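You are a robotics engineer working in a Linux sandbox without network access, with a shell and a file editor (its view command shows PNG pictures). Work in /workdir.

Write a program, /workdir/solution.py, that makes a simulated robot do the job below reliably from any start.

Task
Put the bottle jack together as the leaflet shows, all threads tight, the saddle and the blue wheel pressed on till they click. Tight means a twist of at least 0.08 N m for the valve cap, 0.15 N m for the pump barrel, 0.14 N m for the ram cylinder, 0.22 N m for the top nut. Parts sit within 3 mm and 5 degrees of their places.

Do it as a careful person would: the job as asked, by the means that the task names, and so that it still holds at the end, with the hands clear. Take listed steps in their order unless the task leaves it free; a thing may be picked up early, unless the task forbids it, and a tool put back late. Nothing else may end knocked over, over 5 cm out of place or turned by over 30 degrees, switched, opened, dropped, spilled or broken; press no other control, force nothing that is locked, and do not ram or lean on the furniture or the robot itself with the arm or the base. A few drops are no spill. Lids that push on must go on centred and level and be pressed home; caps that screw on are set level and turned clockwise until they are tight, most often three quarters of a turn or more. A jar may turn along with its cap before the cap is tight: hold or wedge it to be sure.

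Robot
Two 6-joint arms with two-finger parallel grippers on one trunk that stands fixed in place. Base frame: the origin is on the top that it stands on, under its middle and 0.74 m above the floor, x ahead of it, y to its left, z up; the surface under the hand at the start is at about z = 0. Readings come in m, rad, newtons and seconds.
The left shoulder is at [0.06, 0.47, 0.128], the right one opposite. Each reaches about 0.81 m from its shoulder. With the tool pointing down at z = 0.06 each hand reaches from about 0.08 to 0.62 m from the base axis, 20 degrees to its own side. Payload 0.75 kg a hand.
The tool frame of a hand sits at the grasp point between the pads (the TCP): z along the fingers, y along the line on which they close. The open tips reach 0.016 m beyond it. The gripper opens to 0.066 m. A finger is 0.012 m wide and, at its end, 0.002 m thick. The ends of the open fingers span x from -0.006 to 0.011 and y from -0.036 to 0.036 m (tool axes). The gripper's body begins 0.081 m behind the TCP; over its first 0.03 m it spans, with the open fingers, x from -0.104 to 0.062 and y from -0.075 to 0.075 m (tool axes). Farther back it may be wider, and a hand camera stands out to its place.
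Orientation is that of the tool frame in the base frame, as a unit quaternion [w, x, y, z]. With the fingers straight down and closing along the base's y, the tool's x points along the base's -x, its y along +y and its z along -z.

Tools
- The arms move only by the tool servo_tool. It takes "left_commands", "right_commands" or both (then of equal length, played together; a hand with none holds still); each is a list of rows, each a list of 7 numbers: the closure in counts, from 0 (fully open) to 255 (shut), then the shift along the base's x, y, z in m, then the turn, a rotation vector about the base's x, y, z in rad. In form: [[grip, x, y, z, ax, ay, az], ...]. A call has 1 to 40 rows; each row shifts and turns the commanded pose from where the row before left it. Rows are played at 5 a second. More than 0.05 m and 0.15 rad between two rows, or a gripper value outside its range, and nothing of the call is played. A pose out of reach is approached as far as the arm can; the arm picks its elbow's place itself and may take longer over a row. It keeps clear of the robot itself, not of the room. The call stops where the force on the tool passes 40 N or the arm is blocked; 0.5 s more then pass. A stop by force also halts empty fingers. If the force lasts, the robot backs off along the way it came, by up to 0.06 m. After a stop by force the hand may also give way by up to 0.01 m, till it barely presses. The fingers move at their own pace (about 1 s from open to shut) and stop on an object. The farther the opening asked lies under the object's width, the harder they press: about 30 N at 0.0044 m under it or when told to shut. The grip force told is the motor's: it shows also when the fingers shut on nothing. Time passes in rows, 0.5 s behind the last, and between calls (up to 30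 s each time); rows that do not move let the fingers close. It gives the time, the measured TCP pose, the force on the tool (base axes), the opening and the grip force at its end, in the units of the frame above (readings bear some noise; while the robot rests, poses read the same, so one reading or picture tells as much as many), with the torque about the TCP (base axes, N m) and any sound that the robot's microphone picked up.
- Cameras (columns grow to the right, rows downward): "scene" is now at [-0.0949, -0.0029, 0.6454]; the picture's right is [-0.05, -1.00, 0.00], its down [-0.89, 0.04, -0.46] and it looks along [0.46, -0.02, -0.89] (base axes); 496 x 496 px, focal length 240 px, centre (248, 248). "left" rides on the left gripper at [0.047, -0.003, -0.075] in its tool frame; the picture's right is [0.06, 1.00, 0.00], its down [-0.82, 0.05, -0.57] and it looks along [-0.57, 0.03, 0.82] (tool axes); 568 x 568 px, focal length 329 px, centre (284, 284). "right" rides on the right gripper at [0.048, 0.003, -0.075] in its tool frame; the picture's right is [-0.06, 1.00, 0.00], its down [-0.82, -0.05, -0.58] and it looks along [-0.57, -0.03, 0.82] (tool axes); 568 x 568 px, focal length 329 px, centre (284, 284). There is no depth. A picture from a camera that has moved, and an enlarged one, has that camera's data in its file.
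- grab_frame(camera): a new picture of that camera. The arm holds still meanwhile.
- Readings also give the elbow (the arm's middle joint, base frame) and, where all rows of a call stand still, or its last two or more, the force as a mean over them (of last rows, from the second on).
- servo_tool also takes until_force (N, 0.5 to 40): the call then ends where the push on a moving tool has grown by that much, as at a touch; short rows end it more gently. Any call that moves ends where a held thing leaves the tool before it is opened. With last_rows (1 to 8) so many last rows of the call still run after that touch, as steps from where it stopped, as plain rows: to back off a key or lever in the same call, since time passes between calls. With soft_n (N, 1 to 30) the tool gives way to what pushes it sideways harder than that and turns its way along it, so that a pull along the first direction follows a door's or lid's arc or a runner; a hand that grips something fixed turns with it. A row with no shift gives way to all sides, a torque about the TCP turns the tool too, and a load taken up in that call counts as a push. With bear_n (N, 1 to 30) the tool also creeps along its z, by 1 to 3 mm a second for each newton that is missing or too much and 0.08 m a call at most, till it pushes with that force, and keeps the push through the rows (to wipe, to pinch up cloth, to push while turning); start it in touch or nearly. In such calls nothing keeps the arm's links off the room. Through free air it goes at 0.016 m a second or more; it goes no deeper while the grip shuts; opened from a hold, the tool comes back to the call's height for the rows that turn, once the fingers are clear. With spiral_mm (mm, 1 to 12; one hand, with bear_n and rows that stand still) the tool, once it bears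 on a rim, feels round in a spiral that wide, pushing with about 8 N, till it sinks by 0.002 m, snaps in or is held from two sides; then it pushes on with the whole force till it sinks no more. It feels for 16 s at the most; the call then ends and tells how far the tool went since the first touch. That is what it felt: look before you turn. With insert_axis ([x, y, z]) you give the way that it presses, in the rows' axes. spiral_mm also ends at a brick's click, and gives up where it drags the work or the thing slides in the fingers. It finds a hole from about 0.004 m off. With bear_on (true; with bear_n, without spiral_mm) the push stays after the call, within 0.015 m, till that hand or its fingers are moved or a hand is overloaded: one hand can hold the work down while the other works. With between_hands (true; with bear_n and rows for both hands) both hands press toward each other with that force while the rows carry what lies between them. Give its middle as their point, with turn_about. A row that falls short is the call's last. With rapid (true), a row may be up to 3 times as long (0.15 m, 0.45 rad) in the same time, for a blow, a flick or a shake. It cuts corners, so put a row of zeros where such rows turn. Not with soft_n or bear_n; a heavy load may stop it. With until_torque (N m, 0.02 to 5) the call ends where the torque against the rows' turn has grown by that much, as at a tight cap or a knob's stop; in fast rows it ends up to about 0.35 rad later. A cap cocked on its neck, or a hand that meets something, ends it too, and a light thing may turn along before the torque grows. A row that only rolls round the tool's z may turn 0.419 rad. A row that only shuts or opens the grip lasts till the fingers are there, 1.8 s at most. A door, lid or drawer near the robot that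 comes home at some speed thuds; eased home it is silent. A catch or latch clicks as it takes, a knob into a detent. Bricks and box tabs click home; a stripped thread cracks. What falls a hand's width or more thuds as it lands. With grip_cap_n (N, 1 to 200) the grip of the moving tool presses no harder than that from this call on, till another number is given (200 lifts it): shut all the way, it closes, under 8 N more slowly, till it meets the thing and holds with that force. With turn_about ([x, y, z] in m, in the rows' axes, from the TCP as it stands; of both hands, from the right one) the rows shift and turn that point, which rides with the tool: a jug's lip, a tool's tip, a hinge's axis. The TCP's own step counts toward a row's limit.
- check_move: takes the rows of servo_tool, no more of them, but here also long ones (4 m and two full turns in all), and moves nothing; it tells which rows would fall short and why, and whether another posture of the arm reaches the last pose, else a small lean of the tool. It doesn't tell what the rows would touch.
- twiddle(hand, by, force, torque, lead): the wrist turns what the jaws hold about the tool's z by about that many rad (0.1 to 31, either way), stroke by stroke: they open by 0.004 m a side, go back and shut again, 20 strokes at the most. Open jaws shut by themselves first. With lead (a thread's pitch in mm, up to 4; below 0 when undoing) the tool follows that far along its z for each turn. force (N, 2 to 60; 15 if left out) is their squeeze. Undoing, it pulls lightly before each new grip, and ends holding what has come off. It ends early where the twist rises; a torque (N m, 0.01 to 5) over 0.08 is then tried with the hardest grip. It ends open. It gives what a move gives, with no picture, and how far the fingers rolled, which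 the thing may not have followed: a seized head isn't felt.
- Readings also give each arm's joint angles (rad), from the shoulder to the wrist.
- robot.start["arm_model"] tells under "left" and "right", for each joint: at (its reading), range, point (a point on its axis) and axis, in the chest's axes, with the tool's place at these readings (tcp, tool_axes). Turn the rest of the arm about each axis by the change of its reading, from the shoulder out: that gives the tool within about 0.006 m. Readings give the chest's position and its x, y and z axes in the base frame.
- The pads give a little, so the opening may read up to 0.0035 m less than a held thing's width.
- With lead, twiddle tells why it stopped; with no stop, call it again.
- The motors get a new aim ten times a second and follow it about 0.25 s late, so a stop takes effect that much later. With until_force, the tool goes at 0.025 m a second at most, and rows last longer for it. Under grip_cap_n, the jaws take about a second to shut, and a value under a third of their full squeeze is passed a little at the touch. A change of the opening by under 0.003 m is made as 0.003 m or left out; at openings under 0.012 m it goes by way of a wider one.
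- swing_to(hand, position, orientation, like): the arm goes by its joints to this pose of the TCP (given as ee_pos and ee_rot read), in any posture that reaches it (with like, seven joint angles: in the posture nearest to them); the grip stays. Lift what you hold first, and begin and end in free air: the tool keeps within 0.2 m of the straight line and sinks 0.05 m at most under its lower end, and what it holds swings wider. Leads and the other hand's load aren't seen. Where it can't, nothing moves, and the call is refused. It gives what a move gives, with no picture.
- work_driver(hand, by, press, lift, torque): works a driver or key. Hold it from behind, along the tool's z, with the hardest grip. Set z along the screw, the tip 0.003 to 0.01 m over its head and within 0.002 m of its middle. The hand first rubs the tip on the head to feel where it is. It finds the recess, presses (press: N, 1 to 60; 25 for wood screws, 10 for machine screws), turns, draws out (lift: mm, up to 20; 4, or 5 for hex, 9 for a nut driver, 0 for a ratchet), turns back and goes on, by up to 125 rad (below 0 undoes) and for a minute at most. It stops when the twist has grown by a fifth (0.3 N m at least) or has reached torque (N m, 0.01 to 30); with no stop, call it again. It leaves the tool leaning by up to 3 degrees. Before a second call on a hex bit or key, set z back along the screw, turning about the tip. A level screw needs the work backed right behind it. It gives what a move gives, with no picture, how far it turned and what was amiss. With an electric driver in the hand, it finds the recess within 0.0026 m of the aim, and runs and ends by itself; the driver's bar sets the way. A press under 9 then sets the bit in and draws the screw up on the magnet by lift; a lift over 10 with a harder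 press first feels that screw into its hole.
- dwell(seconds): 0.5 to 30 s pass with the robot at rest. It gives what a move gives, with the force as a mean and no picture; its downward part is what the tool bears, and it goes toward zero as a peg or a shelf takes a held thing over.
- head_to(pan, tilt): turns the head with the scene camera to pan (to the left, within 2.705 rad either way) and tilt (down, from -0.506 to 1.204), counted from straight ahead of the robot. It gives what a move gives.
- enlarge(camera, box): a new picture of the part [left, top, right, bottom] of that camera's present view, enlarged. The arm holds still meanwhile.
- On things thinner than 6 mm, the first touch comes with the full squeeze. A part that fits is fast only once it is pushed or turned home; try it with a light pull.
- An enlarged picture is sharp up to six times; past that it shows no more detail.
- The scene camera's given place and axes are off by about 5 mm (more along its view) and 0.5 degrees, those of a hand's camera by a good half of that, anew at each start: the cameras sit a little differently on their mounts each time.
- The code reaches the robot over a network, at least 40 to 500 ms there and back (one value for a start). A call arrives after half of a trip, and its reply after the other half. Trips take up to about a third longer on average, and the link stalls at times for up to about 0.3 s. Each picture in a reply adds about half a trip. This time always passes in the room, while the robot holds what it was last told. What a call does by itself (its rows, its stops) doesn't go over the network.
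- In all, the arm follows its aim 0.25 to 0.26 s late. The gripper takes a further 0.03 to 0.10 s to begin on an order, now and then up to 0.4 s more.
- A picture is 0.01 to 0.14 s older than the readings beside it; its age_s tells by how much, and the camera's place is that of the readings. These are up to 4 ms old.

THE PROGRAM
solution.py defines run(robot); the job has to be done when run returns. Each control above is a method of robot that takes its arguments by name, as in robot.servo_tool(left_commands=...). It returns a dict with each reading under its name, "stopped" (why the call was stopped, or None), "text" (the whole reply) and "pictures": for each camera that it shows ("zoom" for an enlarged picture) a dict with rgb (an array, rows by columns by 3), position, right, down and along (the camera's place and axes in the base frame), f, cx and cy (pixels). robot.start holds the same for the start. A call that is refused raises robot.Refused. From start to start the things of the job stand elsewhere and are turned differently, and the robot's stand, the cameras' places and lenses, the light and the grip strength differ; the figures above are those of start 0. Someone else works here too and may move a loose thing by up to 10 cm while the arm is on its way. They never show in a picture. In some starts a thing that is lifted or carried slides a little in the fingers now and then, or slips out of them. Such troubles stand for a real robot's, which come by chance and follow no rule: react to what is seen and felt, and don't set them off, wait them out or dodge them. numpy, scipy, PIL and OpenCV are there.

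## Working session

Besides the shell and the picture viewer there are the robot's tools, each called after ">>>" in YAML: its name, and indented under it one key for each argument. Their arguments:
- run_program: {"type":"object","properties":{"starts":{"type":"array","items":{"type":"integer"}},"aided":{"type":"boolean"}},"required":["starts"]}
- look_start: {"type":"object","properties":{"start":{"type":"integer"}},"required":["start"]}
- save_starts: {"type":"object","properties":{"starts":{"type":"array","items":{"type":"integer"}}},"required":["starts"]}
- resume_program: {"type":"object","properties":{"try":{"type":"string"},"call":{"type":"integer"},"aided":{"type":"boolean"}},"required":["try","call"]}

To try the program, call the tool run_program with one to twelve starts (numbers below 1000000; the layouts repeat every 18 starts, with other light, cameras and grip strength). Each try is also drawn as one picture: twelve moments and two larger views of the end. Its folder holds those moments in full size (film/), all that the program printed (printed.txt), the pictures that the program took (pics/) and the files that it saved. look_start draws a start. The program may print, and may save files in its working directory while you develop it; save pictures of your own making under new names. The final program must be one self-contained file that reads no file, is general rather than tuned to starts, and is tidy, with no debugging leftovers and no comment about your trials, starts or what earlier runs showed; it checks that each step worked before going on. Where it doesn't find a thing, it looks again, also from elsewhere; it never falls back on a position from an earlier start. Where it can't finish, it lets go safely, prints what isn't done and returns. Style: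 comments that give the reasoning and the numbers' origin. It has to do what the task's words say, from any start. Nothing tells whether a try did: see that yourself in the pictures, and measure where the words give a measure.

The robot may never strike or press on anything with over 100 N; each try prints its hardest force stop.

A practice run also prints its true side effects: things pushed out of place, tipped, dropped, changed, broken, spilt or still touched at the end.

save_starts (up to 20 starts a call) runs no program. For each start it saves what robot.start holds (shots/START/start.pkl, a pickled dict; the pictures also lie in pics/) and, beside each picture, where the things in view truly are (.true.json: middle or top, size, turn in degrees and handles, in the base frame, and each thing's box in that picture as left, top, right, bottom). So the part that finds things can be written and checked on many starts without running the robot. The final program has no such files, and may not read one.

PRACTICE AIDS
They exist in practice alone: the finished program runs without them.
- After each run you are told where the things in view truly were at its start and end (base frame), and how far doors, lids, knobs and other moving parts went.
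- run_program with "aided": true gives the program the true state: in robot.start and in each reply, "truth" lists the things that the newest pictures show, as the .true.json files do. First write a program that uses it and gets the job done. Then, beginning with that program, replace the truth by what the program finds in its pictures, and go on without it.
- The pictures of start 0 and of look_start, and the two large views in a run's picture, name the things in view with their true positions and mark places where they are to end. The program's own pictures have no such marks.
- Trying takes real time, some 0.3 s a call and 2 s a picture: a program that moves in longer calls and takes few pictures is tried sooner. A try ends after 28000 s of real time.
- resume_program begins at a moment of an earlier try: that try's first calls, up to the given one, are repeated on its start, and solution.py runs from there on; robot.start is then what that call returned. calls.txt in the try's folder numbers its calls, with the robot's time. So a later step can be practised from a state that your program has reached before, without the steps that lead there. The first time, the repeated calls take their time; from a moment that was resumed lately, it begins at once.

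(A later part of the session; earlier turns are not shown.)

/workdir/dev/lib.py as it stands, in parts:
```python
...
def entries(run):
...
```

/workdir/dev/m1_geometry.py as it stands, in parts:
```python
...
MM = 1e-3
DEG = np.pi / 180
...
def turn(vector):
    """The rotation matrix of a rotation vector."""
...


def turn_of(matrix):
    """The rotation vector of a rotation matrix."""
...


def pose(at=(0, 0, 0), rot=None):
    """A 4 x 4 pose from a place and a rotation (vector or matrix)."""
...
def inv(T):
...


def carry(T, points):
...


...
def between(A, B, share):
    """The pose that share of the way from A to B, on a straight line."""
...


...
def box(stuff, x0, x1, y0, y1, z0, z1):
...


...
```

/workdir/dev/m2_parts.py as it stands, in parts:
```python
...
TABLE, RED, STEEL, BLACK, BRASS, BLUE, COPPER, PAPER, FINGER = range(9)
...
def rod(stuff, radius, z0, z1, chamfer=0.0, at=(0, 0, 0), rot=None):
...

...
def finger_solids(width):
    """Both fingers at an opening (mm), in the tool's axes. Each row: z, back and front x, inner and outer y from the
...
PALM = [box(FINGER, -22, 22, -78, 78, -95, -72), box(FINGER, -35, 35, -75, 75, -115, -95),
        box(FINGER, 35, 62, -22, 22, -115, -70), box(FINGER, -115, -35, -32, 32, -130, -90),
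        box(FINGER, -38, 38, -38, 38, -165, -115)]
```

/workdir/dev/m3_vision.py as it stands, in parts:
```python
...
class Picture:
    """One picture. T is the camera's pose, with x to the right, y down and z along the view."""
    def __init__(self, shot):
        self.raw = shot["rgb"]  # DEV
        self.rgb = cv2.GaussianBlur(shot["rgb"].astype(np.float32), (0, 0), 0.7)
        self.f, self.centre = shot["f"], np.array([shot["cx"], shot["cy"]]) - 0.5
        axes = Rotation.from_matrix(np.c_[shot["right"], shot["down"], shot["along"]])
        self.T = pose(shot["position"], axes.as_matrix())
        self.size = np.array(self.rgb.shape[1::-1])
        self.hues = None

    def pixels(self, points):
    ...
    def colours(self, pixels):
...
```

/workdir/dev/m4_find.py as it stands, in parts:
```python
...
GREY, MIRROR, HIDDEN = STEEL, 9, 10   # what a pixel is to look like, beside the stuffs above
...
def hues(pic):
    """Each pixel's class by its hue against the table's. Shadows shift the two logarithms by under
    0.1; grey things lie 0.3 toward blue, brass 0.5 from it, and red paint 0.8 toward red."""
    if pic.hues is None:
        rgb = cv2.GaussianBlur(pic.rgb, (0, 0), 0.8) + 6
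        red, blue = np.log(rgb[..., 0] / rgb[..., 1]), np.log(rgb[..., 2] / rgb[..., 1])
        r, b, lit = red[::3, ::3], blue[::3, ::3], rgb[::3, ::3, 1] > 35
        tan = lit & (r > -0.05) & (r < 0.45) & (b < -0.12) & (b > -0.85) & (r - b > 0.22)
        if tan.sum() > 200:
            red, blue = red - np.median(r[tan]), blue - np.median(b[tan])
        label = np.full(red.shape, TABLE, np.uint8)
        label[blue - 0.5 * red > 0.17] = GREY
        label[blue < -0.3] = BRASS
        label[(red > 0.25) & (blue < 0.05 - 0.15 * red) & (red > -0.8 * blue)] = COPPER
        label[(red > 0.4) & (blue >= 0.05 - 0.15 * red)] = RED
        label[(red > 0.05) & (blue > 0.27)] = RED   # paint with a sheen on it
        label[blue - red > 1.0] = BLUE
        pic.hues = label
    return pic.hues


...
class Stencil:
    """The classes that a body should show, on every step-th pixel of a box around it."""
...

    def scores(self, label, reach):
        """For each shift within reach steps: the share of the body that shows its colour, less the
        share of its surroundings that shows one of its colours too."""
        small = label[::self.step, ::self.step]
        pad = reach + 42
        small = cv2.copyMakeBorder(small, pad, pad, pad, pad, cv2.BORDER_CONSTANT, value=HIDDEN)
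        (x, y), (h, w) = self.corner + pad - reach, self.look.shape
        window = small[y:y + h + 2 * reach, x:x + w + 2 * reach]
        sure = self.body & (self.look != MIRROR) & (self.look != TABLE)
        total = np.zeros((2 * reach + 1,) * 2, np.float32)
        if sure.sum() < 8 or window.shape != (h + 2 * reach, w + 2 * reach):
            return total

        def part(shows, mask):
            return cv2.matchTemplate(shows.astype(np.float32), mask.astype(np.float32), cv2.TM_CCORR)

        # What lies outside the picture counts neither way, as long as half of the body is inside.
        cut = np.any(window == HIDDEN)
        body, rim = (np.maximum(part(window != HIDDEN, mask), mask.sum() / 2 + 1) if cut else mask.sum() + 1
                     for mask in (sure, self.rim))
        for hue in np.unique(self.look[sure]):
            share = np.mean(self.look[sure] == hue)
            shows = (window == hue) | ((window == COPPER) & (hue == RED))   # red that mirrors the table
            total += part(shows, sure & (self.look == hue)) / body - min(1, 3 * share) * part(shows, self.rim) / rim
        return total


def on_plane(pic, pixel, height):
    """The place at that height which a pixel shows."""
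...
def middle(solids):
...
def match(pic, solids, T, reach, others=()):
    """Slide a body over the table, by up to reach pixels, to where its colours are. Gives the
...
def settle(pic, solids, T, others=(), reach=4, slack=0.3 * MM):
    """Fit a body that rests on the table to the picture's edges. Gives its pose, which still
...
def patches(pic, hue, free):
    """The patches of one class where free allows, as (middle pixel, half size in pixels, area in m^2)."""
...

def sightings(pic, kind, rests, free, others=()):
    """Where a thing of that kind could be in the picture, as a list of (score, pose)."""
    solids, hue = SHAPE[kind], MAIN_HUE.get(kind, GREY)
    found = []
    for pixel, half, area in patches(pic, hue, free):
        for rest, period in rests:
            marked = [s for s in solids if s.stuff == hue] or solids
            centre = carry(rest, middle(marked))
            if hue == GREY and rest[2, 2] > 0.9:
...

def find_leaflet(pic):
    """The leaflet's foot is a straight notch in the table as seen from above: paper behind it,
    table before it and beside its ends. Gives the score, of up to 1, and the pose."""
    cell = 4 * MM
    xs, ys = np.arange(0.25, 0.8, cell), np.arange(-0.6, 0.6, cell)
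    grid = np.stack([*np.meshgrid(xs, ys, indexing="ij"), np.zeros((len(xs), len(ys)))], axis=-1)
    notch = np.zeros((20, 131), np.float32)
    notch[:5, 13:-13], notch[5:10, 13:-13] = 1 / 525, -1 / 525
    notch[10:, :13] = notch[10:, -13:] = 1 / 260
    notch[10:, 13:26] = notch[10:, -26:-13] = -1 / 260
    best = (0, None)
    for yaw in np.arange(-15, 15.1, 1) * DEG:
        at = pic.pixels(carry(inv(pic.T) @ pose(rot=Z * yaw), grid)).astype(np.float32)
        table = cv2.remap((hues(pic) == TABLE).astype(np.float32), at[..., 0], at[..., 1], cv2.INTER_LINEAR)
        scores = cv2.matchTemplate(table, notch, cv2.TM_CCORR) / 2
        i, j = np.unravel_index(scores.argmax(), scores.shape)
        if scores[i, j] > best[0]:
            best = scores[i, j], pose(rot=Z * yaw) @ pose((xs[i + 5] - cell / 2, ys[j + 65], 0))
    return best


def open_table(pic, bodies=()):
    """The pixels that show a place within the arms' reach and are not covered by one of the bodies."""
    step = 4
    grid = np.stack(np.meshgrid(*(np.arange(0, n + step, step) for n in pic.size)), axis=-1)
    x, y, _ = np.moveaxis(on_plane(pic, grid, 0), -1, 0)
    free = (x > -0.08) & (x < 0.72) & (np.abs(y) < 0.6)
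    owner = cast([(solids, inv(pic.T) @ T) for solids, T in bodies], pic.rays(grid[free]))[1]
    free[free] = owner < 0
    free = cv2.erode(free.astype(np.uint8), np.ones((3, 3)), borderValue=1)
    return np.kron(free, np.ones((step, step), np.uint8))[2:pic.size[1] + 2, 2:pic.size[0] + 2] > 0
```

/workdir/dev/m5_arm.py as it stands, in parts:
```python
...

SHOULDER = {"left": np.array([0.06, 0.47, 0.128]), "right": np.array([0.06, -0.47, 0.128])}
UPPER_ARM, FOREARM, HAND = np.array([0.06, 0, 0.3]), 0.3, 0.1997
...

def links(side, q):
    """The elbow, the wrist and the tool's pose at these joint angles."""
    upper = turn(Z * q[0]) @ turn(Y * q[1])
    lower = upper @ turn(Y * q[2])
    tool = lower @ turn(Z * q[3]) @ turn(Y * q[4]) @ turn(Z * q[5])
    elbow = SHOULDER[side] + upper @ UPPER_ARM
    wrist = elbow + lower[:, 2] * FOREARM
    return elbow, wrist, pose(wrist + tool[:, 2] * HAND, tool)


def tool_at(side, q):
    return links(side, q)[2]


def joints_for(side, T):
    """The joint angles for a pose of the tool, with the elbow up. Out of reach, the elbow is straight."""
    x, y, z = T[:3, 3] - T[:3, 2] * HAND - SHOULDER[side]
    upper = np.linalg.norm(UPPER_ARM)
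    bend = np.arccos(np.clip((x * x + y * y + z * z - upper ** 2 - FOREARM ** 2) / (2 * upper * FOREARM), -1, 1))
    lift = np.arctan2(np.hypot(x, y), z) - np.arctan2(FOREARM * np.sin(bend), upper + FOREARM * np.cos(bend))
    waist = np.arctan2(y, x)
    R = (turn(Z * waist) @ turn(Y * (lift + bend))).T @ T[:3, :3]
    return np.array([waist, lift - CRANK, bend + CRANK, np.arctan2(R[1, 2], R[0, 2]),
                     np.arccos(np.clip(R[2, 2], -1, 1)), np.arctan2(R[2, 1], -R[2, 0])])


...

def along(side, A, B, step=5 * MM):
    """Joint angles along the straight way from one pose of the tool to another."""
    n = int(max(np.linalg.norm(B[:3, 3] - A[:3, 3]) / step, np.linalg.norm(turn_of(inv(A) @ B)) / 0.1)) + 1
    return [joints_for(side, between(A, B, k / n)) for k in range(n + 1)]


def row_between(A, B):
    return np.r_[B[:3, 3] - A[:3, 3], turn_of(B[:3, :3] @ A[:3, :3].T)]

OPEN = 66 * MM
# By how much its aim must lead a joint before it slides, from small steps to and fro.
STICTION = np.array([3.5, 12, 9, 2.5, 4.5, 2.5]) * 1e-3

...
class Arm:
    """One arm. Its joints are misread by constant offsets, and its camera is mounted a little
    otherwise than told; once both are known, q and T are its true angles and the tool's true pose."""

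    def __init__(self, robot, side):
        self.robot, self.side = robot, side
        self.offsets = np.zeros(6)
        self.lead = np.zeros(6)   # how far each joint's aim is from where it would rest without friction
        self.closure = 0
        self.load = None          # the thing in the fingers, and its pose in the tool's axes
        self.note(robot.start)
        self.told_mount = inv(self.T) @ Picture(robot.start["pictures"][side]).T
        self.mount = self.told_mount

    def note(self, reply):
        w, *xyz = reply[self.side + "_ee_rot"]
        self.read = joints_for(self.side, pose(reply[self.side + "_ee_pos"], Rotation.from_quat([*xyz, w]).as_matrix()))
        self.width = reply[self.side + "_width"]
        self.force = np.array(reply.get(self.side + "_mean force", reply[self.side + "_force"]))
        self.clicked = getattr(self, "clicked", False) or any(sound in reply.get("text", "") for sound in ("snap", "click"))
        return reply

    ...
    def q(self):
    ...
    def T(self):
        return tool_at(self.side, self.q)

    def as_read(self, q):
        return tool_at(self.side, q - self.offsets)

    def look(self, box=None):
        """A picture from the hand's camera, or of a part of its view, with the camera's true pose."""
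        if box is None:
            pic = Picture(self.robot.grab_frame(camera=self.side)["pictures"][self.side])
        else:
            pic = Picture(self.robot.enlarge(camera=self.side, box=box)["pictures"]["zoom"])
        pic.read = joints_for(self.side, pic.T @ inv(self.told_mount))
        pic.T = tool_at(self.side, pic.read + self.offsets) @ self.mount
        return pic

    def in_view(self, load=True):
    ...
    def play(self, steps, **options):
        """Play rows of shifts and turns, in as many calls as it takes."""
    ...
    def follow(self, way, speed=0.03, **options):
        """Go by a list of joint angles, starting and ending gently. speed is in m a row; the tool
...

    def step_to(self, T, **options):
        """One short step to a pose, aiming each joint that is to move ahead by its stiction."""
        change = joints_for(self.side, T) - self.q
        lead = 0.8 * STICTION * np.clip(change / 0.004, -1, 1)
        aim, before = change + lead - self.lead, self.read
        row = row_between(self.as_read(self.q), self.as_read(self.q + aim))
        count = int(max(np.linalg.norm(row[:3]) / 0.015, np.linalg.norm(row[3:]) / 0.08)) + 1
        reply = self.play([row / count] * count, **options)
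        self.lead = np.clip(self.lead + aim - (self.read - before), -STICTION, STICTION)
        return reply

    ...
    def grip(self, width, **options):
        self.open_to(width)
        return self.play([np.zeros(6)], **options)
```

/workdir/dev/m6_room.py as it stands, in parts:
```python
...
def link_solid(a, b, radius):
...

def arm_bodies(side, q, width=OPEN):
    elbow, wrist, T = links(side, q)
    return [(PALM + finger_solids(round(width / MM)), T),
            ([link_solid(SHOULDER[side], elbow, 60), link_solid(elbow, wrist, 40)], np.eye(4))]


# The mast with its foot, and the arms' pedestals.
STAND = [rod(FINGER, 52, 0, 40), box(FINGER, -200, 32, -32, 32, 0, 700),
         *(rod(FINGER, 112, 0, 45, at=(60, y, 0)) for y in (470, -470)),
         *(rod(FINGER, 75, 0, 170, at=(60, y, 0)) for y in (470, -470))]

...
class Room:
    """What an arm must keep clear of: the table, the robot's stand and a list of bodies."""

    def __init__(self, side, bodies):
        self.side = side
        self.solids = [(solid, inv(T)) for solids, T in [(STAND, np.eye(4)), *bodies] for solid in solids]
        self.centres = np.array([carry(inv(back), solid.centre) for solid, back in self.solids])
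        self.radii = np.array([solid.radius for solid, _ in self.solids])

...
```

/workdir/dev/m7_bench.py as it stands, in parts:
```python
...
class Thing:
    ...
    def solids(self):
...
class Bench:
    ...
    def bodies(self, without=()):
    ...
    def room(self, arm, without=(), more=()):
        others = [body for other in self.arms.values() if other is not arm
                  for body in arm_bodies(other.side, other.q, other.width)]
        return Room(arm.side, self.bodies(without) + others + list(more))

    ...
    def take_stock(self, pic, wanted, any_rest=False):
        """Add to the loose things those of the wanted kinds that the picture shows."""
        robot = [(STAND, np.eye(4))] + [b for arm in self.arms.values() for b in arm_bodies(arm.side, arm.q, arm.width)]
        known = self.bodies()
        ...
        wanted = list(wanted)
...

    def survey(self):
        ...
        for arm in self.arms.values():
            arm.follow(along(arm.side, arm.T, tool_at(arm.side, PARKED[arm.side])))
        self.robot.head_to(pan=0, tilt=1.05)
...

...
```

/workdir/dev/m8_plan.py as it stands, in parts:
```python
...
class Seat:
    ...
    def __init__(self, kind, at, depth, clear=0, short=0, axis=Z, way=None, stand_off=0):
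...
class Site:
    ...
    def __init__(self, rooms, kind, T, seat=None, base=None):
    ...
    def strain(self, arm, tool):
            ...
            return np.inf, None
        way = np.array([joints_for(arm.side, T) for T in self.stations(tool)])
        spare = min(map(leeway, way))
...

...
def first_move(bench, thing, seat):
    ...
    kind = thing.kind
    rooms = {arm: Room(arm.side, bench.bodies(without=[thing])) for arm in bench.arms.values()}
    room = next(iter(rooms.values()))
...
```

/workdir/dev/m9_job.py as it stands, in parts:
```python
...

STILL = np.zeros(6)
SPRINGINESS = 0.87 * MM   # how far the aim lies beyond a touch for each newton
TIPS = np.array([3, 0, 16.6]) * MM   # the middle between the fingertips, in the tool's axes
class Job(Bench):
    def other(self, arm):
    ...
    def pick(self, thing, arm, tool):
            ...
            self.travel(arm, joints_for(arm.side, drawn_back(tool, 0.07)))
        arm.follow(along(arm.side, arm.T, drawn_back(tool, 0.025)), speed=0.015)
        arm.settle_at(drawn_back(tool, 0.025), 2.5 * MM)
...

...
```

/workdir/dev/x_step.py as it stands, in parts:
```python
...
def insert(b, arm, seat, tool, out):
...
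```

View /tmp/a.png

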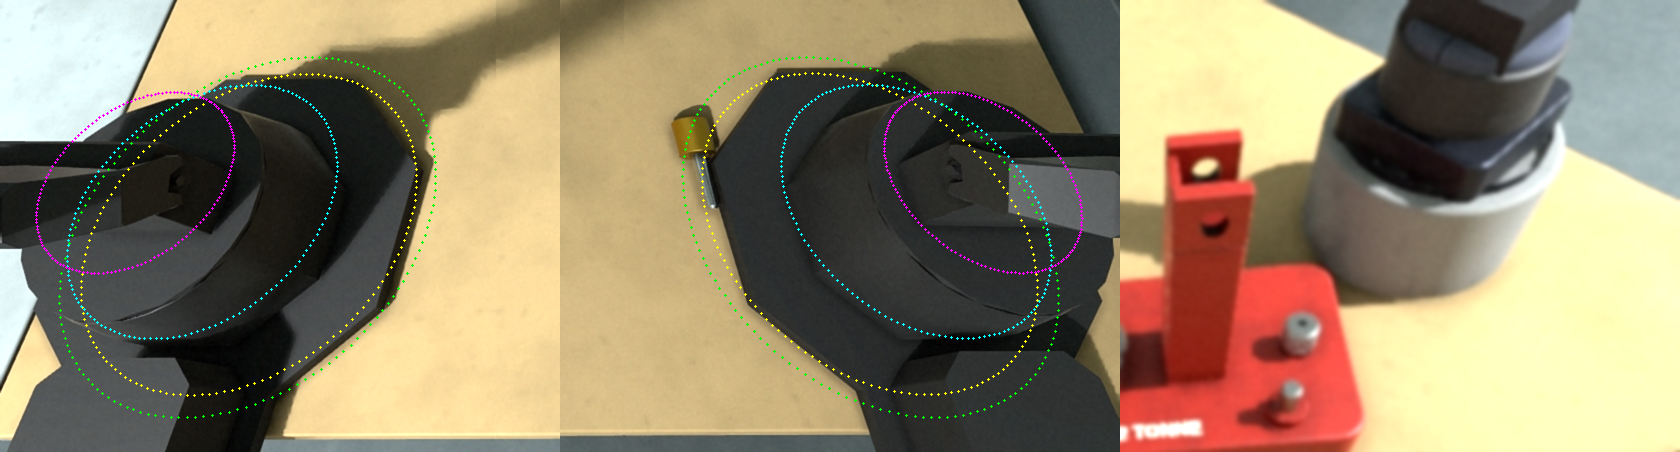

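```bash
cd /workdir/dev && export OMP_NUM_THREADS=1 && cp -r /workdir/dev /workdir/dev_ctx4 && python3 - <<'F'
import re
def sub(fn,a,b,count=1):
    s=open(fn).read(); assert a in s,(fn,a); open(fn,'w').write(s.replace(a,b) if count==0 else s.replace(a,b,count))
# ---- arm: shoulder pose instead of side
f='m5_arm.py'
sub(f,'''SHOULDER = {"left": np.array([0.06, 0.47, 0.128]), "right": np.array([0.06, -0.47, 0.128])}''',
 '''SHOULDER = {"left": pose((0.06, 0.47, 0.128)), "right": pose((0.06, -0.47, 0.128))}''')
sub(f,'''def links(side, q):
    """The elbow, the wrist and the tool's pose at these joint angles."""
    upper = turn(Z * q[0]) @ turn(Y * q[1])''','''def links(shoulder, q):
    """The elbow, the wrist and the tool's pose at these joint angles."""
    upper = shoulder[:3, :3] @ turn(Z * q[0]) @ turn(Y * q[1])''')
sub(f,"elbow = SHOULDER[side] + upper @ UPPER_ARM","elbow = shoulder[:3, 3] + upper @ UPPER_ARM")
sub(f,'''def tool_at(side, q):
    return links(side, q)[2]''','''def tool_at(shoulder, q):
    return links(shoulder, q)[2]''')
sub(f,"def joints_for(side, T):","def joints_for(shoulder, T):")
sub(f,"    x, y, z = T[:3, 3] - T[:3, 2] * HAND - SHOULDER[side]\n","    T = inv(shoulder) @ T\n    x, y, z = T[:3, 3] - T[:3, 2] * HAND\n")
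sub(f,'''def along(side, A, B, step=5 * MM):
    """Joint angles along the straight way from one pose of the tool to another."""
    n = int(max(np.linalg.norm(B[:3, 3] - A[:3, 3]) / step, np.linalg.norm(turn_of(inv(A) @ B)) / 0.1)) + 1
    return [joints_for(side, between(A, B, k / n)) for k in range(n + 1)]


''','')
sub(f,'''    """One arm. Its joints are misread by constant offsets, and its camera is mounted a little
    otherwise than told; once both are known, q and T are its true angles and the tool's true pose."""''',
'''    """One arm. Its joints are misread by constant offsets, and both it and its camera are mounted a little
    otherwise than told; once that is known, q and T are its true angles and the tool's true pose."""''')
sub(f,"        self.offsets = np.zeros(6)\n","        self.shoulder, self.offsets = SHOULDER[side], np.zeros(6)\n")
sub(f,"        self.load = None          # the thing in the fingers, and its pose in the tool's axes\n",
"        self.load = None          # the thing in the fingers, and its pose in the tool's axes\n        self.push = np.zeros(3)   # the force that the hand was last told to bear with\n        self.clicks = 0\n")
sub(f,"self.read = joints_for(self.side, pose(","self.read = joints_for(SHOULDER[self.side], pose(")
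sub(f,'''        self.clicked = getattr(self, "clicked", False) or any(sound in reply.get("text", "") for sound in ("snap", "click"))''',
'''        self.clicks += any(sound in reply.get("text", "") for sound in ("snap", "click"))''')
sub(f,'''        return tool_at(self.side, self.q)

''','''        return tool_at(self.shoulder, self.q)

    def joints(self, T):
        return joints_for(self.shoulder, T)

''')
sub(f,"return tool_at(self.side, q - self.offsets)","return tool_at(SHOULDER[self.side], q - self.offsets)")
sub(f,'''    def look(self, box=None):
        """A picture from the hand's camera, or of a part of its view, with the camera's true pose."""
        if box is None:
            pic = Picture(self.robot.grab_frame(camera=self.side)["pictures"][self.side])
        else:
            pic = Picture(self.robot.enlarge(camera=self.side, box=box)["pictures"]["zoom"])
        pic.read = joints_for(self.side, pic.T @ inv(self.told_mount))
        pic.T = tool_at(self.side, pic.read + self.offsets) @ self.mount
        return pic
''','''    def look(self):
        """A picture from the hand's camera, with the camera's true pose. The joints creep on after a
        move and a picture is older than its readings, so the arm first comes to rest."""
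        self.play([STILL] * 2)
        pic = Picture(self.robot.grab_frame(camera=self.side)["pictures"][self.side])
        self.read = pic.read = joints_for(SHOULDER[self.side], pic.T @ inv(self.told_mount))
        pic.T = self.T @ self.mount
        return pic
''')
sub(f,"change = joints_for(self.side, T) - self.q","change = self.joints(T) - self.q")
sub(f,'''    def step_to(self, T, **options):''','''    def line_to(self, T, speed=0.015):
        """Take the tool straight to a pose."""
        start = self.T
        count = int(max(np.linalg.norm((T - start)[:3, 3]) / 0.005, np.linalg.norm(turn_of(inv(start) @ T)) / 0.1)) + 1
        return self.follow([self.joints(between(start, T, k / count)) for k in range(count + 1)], speed)

    def step_to(self, T, **options):''')
sub(f,"OPEN = 66 * MM\n","OPEN = 66 * MM\nSTILL = np.zeros(6)\n")
sub(f,"return self.play([np.zeros(6)], **options)","return self.play([STILL], **options)")
# ---- room
f='m6_room.py'
sub(f,'''def arm_bodies(side, q, width=OPEN):
    elbow, wrist, T = links(side, q)
    return [(PALM + finger_solids(round(width / MM)), T),
            ([link_solid(SHOULDER[side], elbow, 60), link_solid(elbow, wrist, 40)], np.eye(4))]''',
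'''def arm_bodies(arm):
    elbow, wrist, T = links(arm.shoulder, arm.q)
    return [(PALM + finger_solids(round(arm.width / MM)), T),
            ([link_solid(arm.shoulder[:3, 3], elbow, 60), link_solid(elbow, wrist, 40)], np.eye(4))]''')
sub(f,'''STAND = [rod(FINGER, 52, 0, 40), box(FINGER, -200, 32, -32, 32, 0, 700),
         *(rod(FINGER, 112, 0, 45, at=(60, y, 0)) for y in (470, -470)),
         *(rod(FINGER, 75, 0, 170, at=(60, y, 0)) for y in (470, -470))]''',
'''STAND = [rod(FINGER, 50, 0, 55), box(FINGER, -200, 32, -32, 32, 0, 700),
         *(rod(FINGER, radius, 0, top, at=(60, y, 0)) for y in (470, -470) for radius, top in ((103, 20), (76, 100), (66, 170)))]''')
sub(f,'''    def __init__(self, side, bodies):
        self.side = side''','''    def __init__(self, arm, bodies):
        self.shoulder = arm.shoulder''')
sub(f,"self.side","self.shoulder",0)
for f in ('m7_bench.py','m8_plan.py','m9_job.py'):
    s=open(f).read()
    s=s.replace("joints_for(arm.side, ","arm.joints(").replace("Room(arm.side, ","Room(arm, ").replace("tool_at(arm.side, ","tool_at(arm.shoulder, ")
    s=s.replace("arm_bodies(other.side, other.q, other.width)","arm_bodies(other)").replace("arm_bodies(arm.side, arm.q, arm.width)","arm_bodies(arm)")
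    s=re.sub(r"arm\.follow\(along\(arm\.side, arm\.T, (.*)\), speed=([\d.]+)\)",lambda m:"arm.line_to(%s%s)"%(m[1],'' if m[2]=='0.015' else ', speed='+m[2]),s)
    s=s.replace("STILL = np.zeros(6)\n","")
    open(f,'w').write(s)
F
grep -n "along(\|\.side" m7_bench.py m8_plan.py m9_job.py | cut -c1-170; python3 - <<'F'
import sys; sys.path.insert(0,'/workdir/dev_ctx4')
import pickle,numpy as np
np.set_printoptions(precision=3,suppress=True)
L=pickle.load(open('/workdir/dev/layouts.pkl','rb')); print(type(L)); 
for k,(B,leaf,tr) in (L.items() if isinstance(L,dict) else enumerate(L)):
    print(k,'base',B[:2,3],round(np.degrees(np.arctan2(B[1,0],B[0,0]))),'leaf',leaf[:2,3],round(np.degrees(np.arctan2(leaf[1,0],leaf[0,0]))),'ram',[t['centre'][:2] for t in tr if t['name']=='jack ram'])
F
```

```text
m7_bench.py:65:        raise Trouble("no free way for the %s arm" % arm.side)
m7_bench.py:69:            if np.abs(arm.q - PARKED[arm.side]).max() > 0.15:
m7_bench.py:70:                self.travel(arm, PARKED[arm.side], more)
m7_bench.py:108:            arm.follow(along(arm.side, arm.T, tool_at(arm.shoulder, PARKED[arm.side])))
m7_bench.py:209:                log("view", arm.side, share, q, pic=pic, seen=seen)
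m9_job.py:155:            log("plan", seat.kind, move.cost, move.arm.side, "tilts", [round(np.arccos(np.clip(-T[2, 2], -1, 1)) / DEG) for T in (move.take, move.leave)], "
m9_job.py:253:            reply = arm.note(self.robot.twiddle(hand=arm.side, by=float(by), force=20, torque=1.5 * torque, lead=pitch))
<class 'list'>
0 base [ 0.201 -0.045] 151 leaf [ 0.491 -0.045] -1 ram [[0.338, -0.215]]
1 base [ 0.19  -0.024] 96 leaf [ 0.48  -0.056] 0 ram [[0.374, -0.226]]
2 base [ 0.34  -0.029] -20 leaf [ 0.528 -0.002] 2 ram [[0.54, -0.256]]
3 base [0.279 0.058] -90 leaf [0.544 0.1  ] 0 ram [[0.52, -0.152]]
4 base [0.335 0.009] -90 leaf [0.521 0.022] -2 ram [[0.574, -0.246]]
5 base [ 0.159 -0.023] 139 leaf [ 0.484 -0.004] 1 ram [[0.423, -0.257]]
6 base [ 0.327 -0.047] 110 leaf [ 0.524 -0.004] 0 ram [[0.508, -0.277]]
7 base [0.235 0.009] -90 leaf [0.449 0.008] -2 ram [[0.393, -0.21]]
8 base [0.232 0.176] -25 leaf [0.488 0.108] 0 ram [[0.346, -0.099]]
9 base [ 0.414 -0.111] 5 leaf [ 0.556 -0.012] 0 ram [[0.546, -0.266]]
10 base [0.282 0.088] 32 leaf [0.526 0.062] -2 ram [[0.445, -0.23]]
11 base [0.346 0.018] -93 leaf [0.524 0.048] 0 ram [[0.426, -0.158]]
12 base [ 0.13  -0.142] -91 leaf [ 0.487 -0.065] -1 ram [[0.449, -0.299]]
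13 base [0.331 0.073] -1 leaf [0.535 0.041] 1 ram [[0.385, -0.143]]
14 base [0.267 0.086] -111 leaf [0.484 0.044] 0 ram [[0.498, -0.241]]
15 base [0.46  0.094] 98 leaf [0.544 0.104] 0 ram [[0.501, -0.204]]
16 base [0.406 0.014] 22 leaf [0.536 0.004] 0 ram [[0.442, -0.237]]
17 base [0.342 0.046] -72 leaf [0.54  0.005] 1 ram [[0.448, -0.212]]
```

```bash
cd /workdir/dev && export OMP_NUM_THREADS=1 && cat > ed.py <<'F'
def sub(fn,a,b,count=1):
    s=open(fn).read(); assert a in s,(fn,a); open(fn,'w').write(s.replace(a,b) if count==0 else s.replace(a,b,count))
def cut(fn,a,b,new):
    """replace from the start of a up to the start of b"""
    s=open(fn).read(); i=s.index(a); j=len(s) if b is None else s.index(b,i+1); open(fn,'w').write(s[:i]+new+s[j:])
F
python3 - <<'F'
from ed import *
f='m4_find.py'
sub(f,'''    0.1; grey things lie 0.3 toward blue, brass 0.5 from it, and red paint 0.8 toward red."""''',
'''    0.1; grey things lie 0.3 toward blue, brass 0.5 from it, and red paint 0.8 toward red. Shadows
    leave the table half of its brightness, so what has but a quarter is a black part."""''')
sub(f,'''        if tan.sum() > 200:
            red, blue = red - np.median(r[tan]), blue - np.median(b[tan])
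        label = np.full(red.shape, TABLE, np.uint8)
        label[blue - 0.5 * red > 0.17] = GREY
''','''        if tan.sum() > 200:
            red, blue = red - np.median(r[tan]), blue - np.median(b[tan])
            pic.level = np.median(pic.rgb[::3, ::3, 1][tan])
        label = np.full(red.shape, TABLE, np.uint8)
        label[(blue - 0.5 * red > 0.17) | (pic.rgb[..., 1] < 0.27 * pic.level)] = GREY
''')
sub('m3_vision.py',"        self.hues = None\n","        self.hues, self.level = None, 100   # the pixels' classes and the table's brightness, once worked out\n")
sub(f,'''    def scores(self, label, reach):''','''    def brightness(self, pic):
        """How bright the body's grey faces are against the table."""
        rows, columns = np.nonzero(self.body & (self.look == GREY))
        pixels = (np.c_[columns, rows] + self.corner) * self.step
        return np.median(pic.colours(pixels[None])[..., 1]) / pic.level if len(rows) else 0

    def scores(self, label, reach):''')
cut(f,'def sightings(','def find_leaflet','''def sightings(pic, solids, hue, rests, free, others=()):
    """Where in the picture a body could be that shows mostly that hue, as a list of (score, pose)."""
    marked = [s for s in solids if s.stuff == hue] or solids
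    found = []
    for pixel, half, area in patches(pic, hue, free):
        for rest, period in rests:
            centre = carry(rest, middle(marked))
            if hue == GREY and rest[2, 2] > 0.9:
                centre[2] = carry(rest, 2 * middle(solids) * Z)[2]
            length = np.ptp(carry(rest, np.vstack([s.points for s in solids]))[:, :2], axis=0).max()
            trials = []
            for yaw in np.arange(0, period, max(6 * DEG, min(20 * DEG, 0.018 / length))) if period else [0]:
                T = pose(on_plane(pic, pixel, centre[2]), Z * yaw) @ pose(-centre) @ rest
                if not trials:
                    shown = Stencil(pic, solids, inv(pic.T) @ T)
                    scale = np.linalg.norm(carry(T, middle(marked)) - pic.T[:3, 3]) / pic.f * shown.step
                    if area < 0.3 * np.sum(shown.look == hue) * scale ** 2:
                        break
                trials.append(match(pic, solids, T, half + 4))
            trials.sort(key=lambda trial: -trial[0])
            kept = []
            for score, T in trials:
                if score > max(0.35, trials[0][0] - 0.15) and all(np.linalg.norm(turn_of(inv(T) @ K)) > 0.5 for K in kept):
                    kept.append(T)
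            for T in kept[:3]:
                T = match(pic, solids, T, 4)[1]
                T, score = settle(pic, solids, T, others, reach=8)
                # Black parts have a third of the table's brightness at most, steel ones over a half.
                if hue == GREY and (Stencil(pic, solids, inv(pic.T) @ T).brightness(pic) < 0.44) != (solids[0].stuff == BLACK):
                    score -= 0.25
                found.append((score, T))
    return sorted(found, key=lambda sighting: -sighting[0])


''')
sub(f,"free = (x > -0.08) & (x < 0.72) & (np.abs(y) < 0.6)","free = (x > -0.1) & (x < 0.8) & (np.abs(y) < 0.64)")
sub(f,'''"""The pixels that show a place within the arms' reach and are not covered by one of the bodies."""''','''"""The pixels that show the table and are not covered by one of the bodies."""''')
F
python3 - <<'F'
from lib import *
for s in ('22','26','34'):
    e=entries('040_start'+s)[0]; pic=e['whole']; H=hues(pic)
    xs=np.arange(-.3,1.1,.01); 
    def tab(P): p=pic.pixels(carry(inv(pic.T),P)).astype(int).clip(0,495); return H[p[:,1],p[:,0]]==TABLE
    a=tab(np.c_[xs,0*xs-.3,0*xs]); b=tab(np.c_[0*xs+.4,xs-.4,0*xs]); c=tab(np.c_[0*xs+.4,.4-xs,0*xs])
    print(s,xs[a][[0,-1]],(xs-.4)[b][-1],(.4-xs)[c][-1])
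F
```

```text
Traceback (most recent call last):
  File "<stdin>", line 1, in <module>
  File "/workdir/dev/lib.py", line 5, in <module>
    for _f in sorted(glob.glob(_d+'/m[0-9]*.py')): exec(compile(open(_f).read(),_f,'exec'))
                                                   ~~~~^^^^^^^^^^^^^^^^^^^^^^^^^^^^^^^^^^^^
  File "/workdir/dev/m7_bench.py", line 32, in <module>
    PARKED = {side: joints_for(side, pose((0.25, SHOULDER[side][1], 0.28), DOWN)) for side in SHOULDER}
                                     ~~~~^^^^^^^^^^^^^^^^^^^^^^^^^^^^^^^^^^^^^^^
  File "/workdir/dev/m1_geometry.py", line 29, in pose
    T[:3, 3] = at
    ~^^^^^^^
ValueError: setting an array element with a sequence. The requested array would exceed the maximum number of dimension of 1.
```

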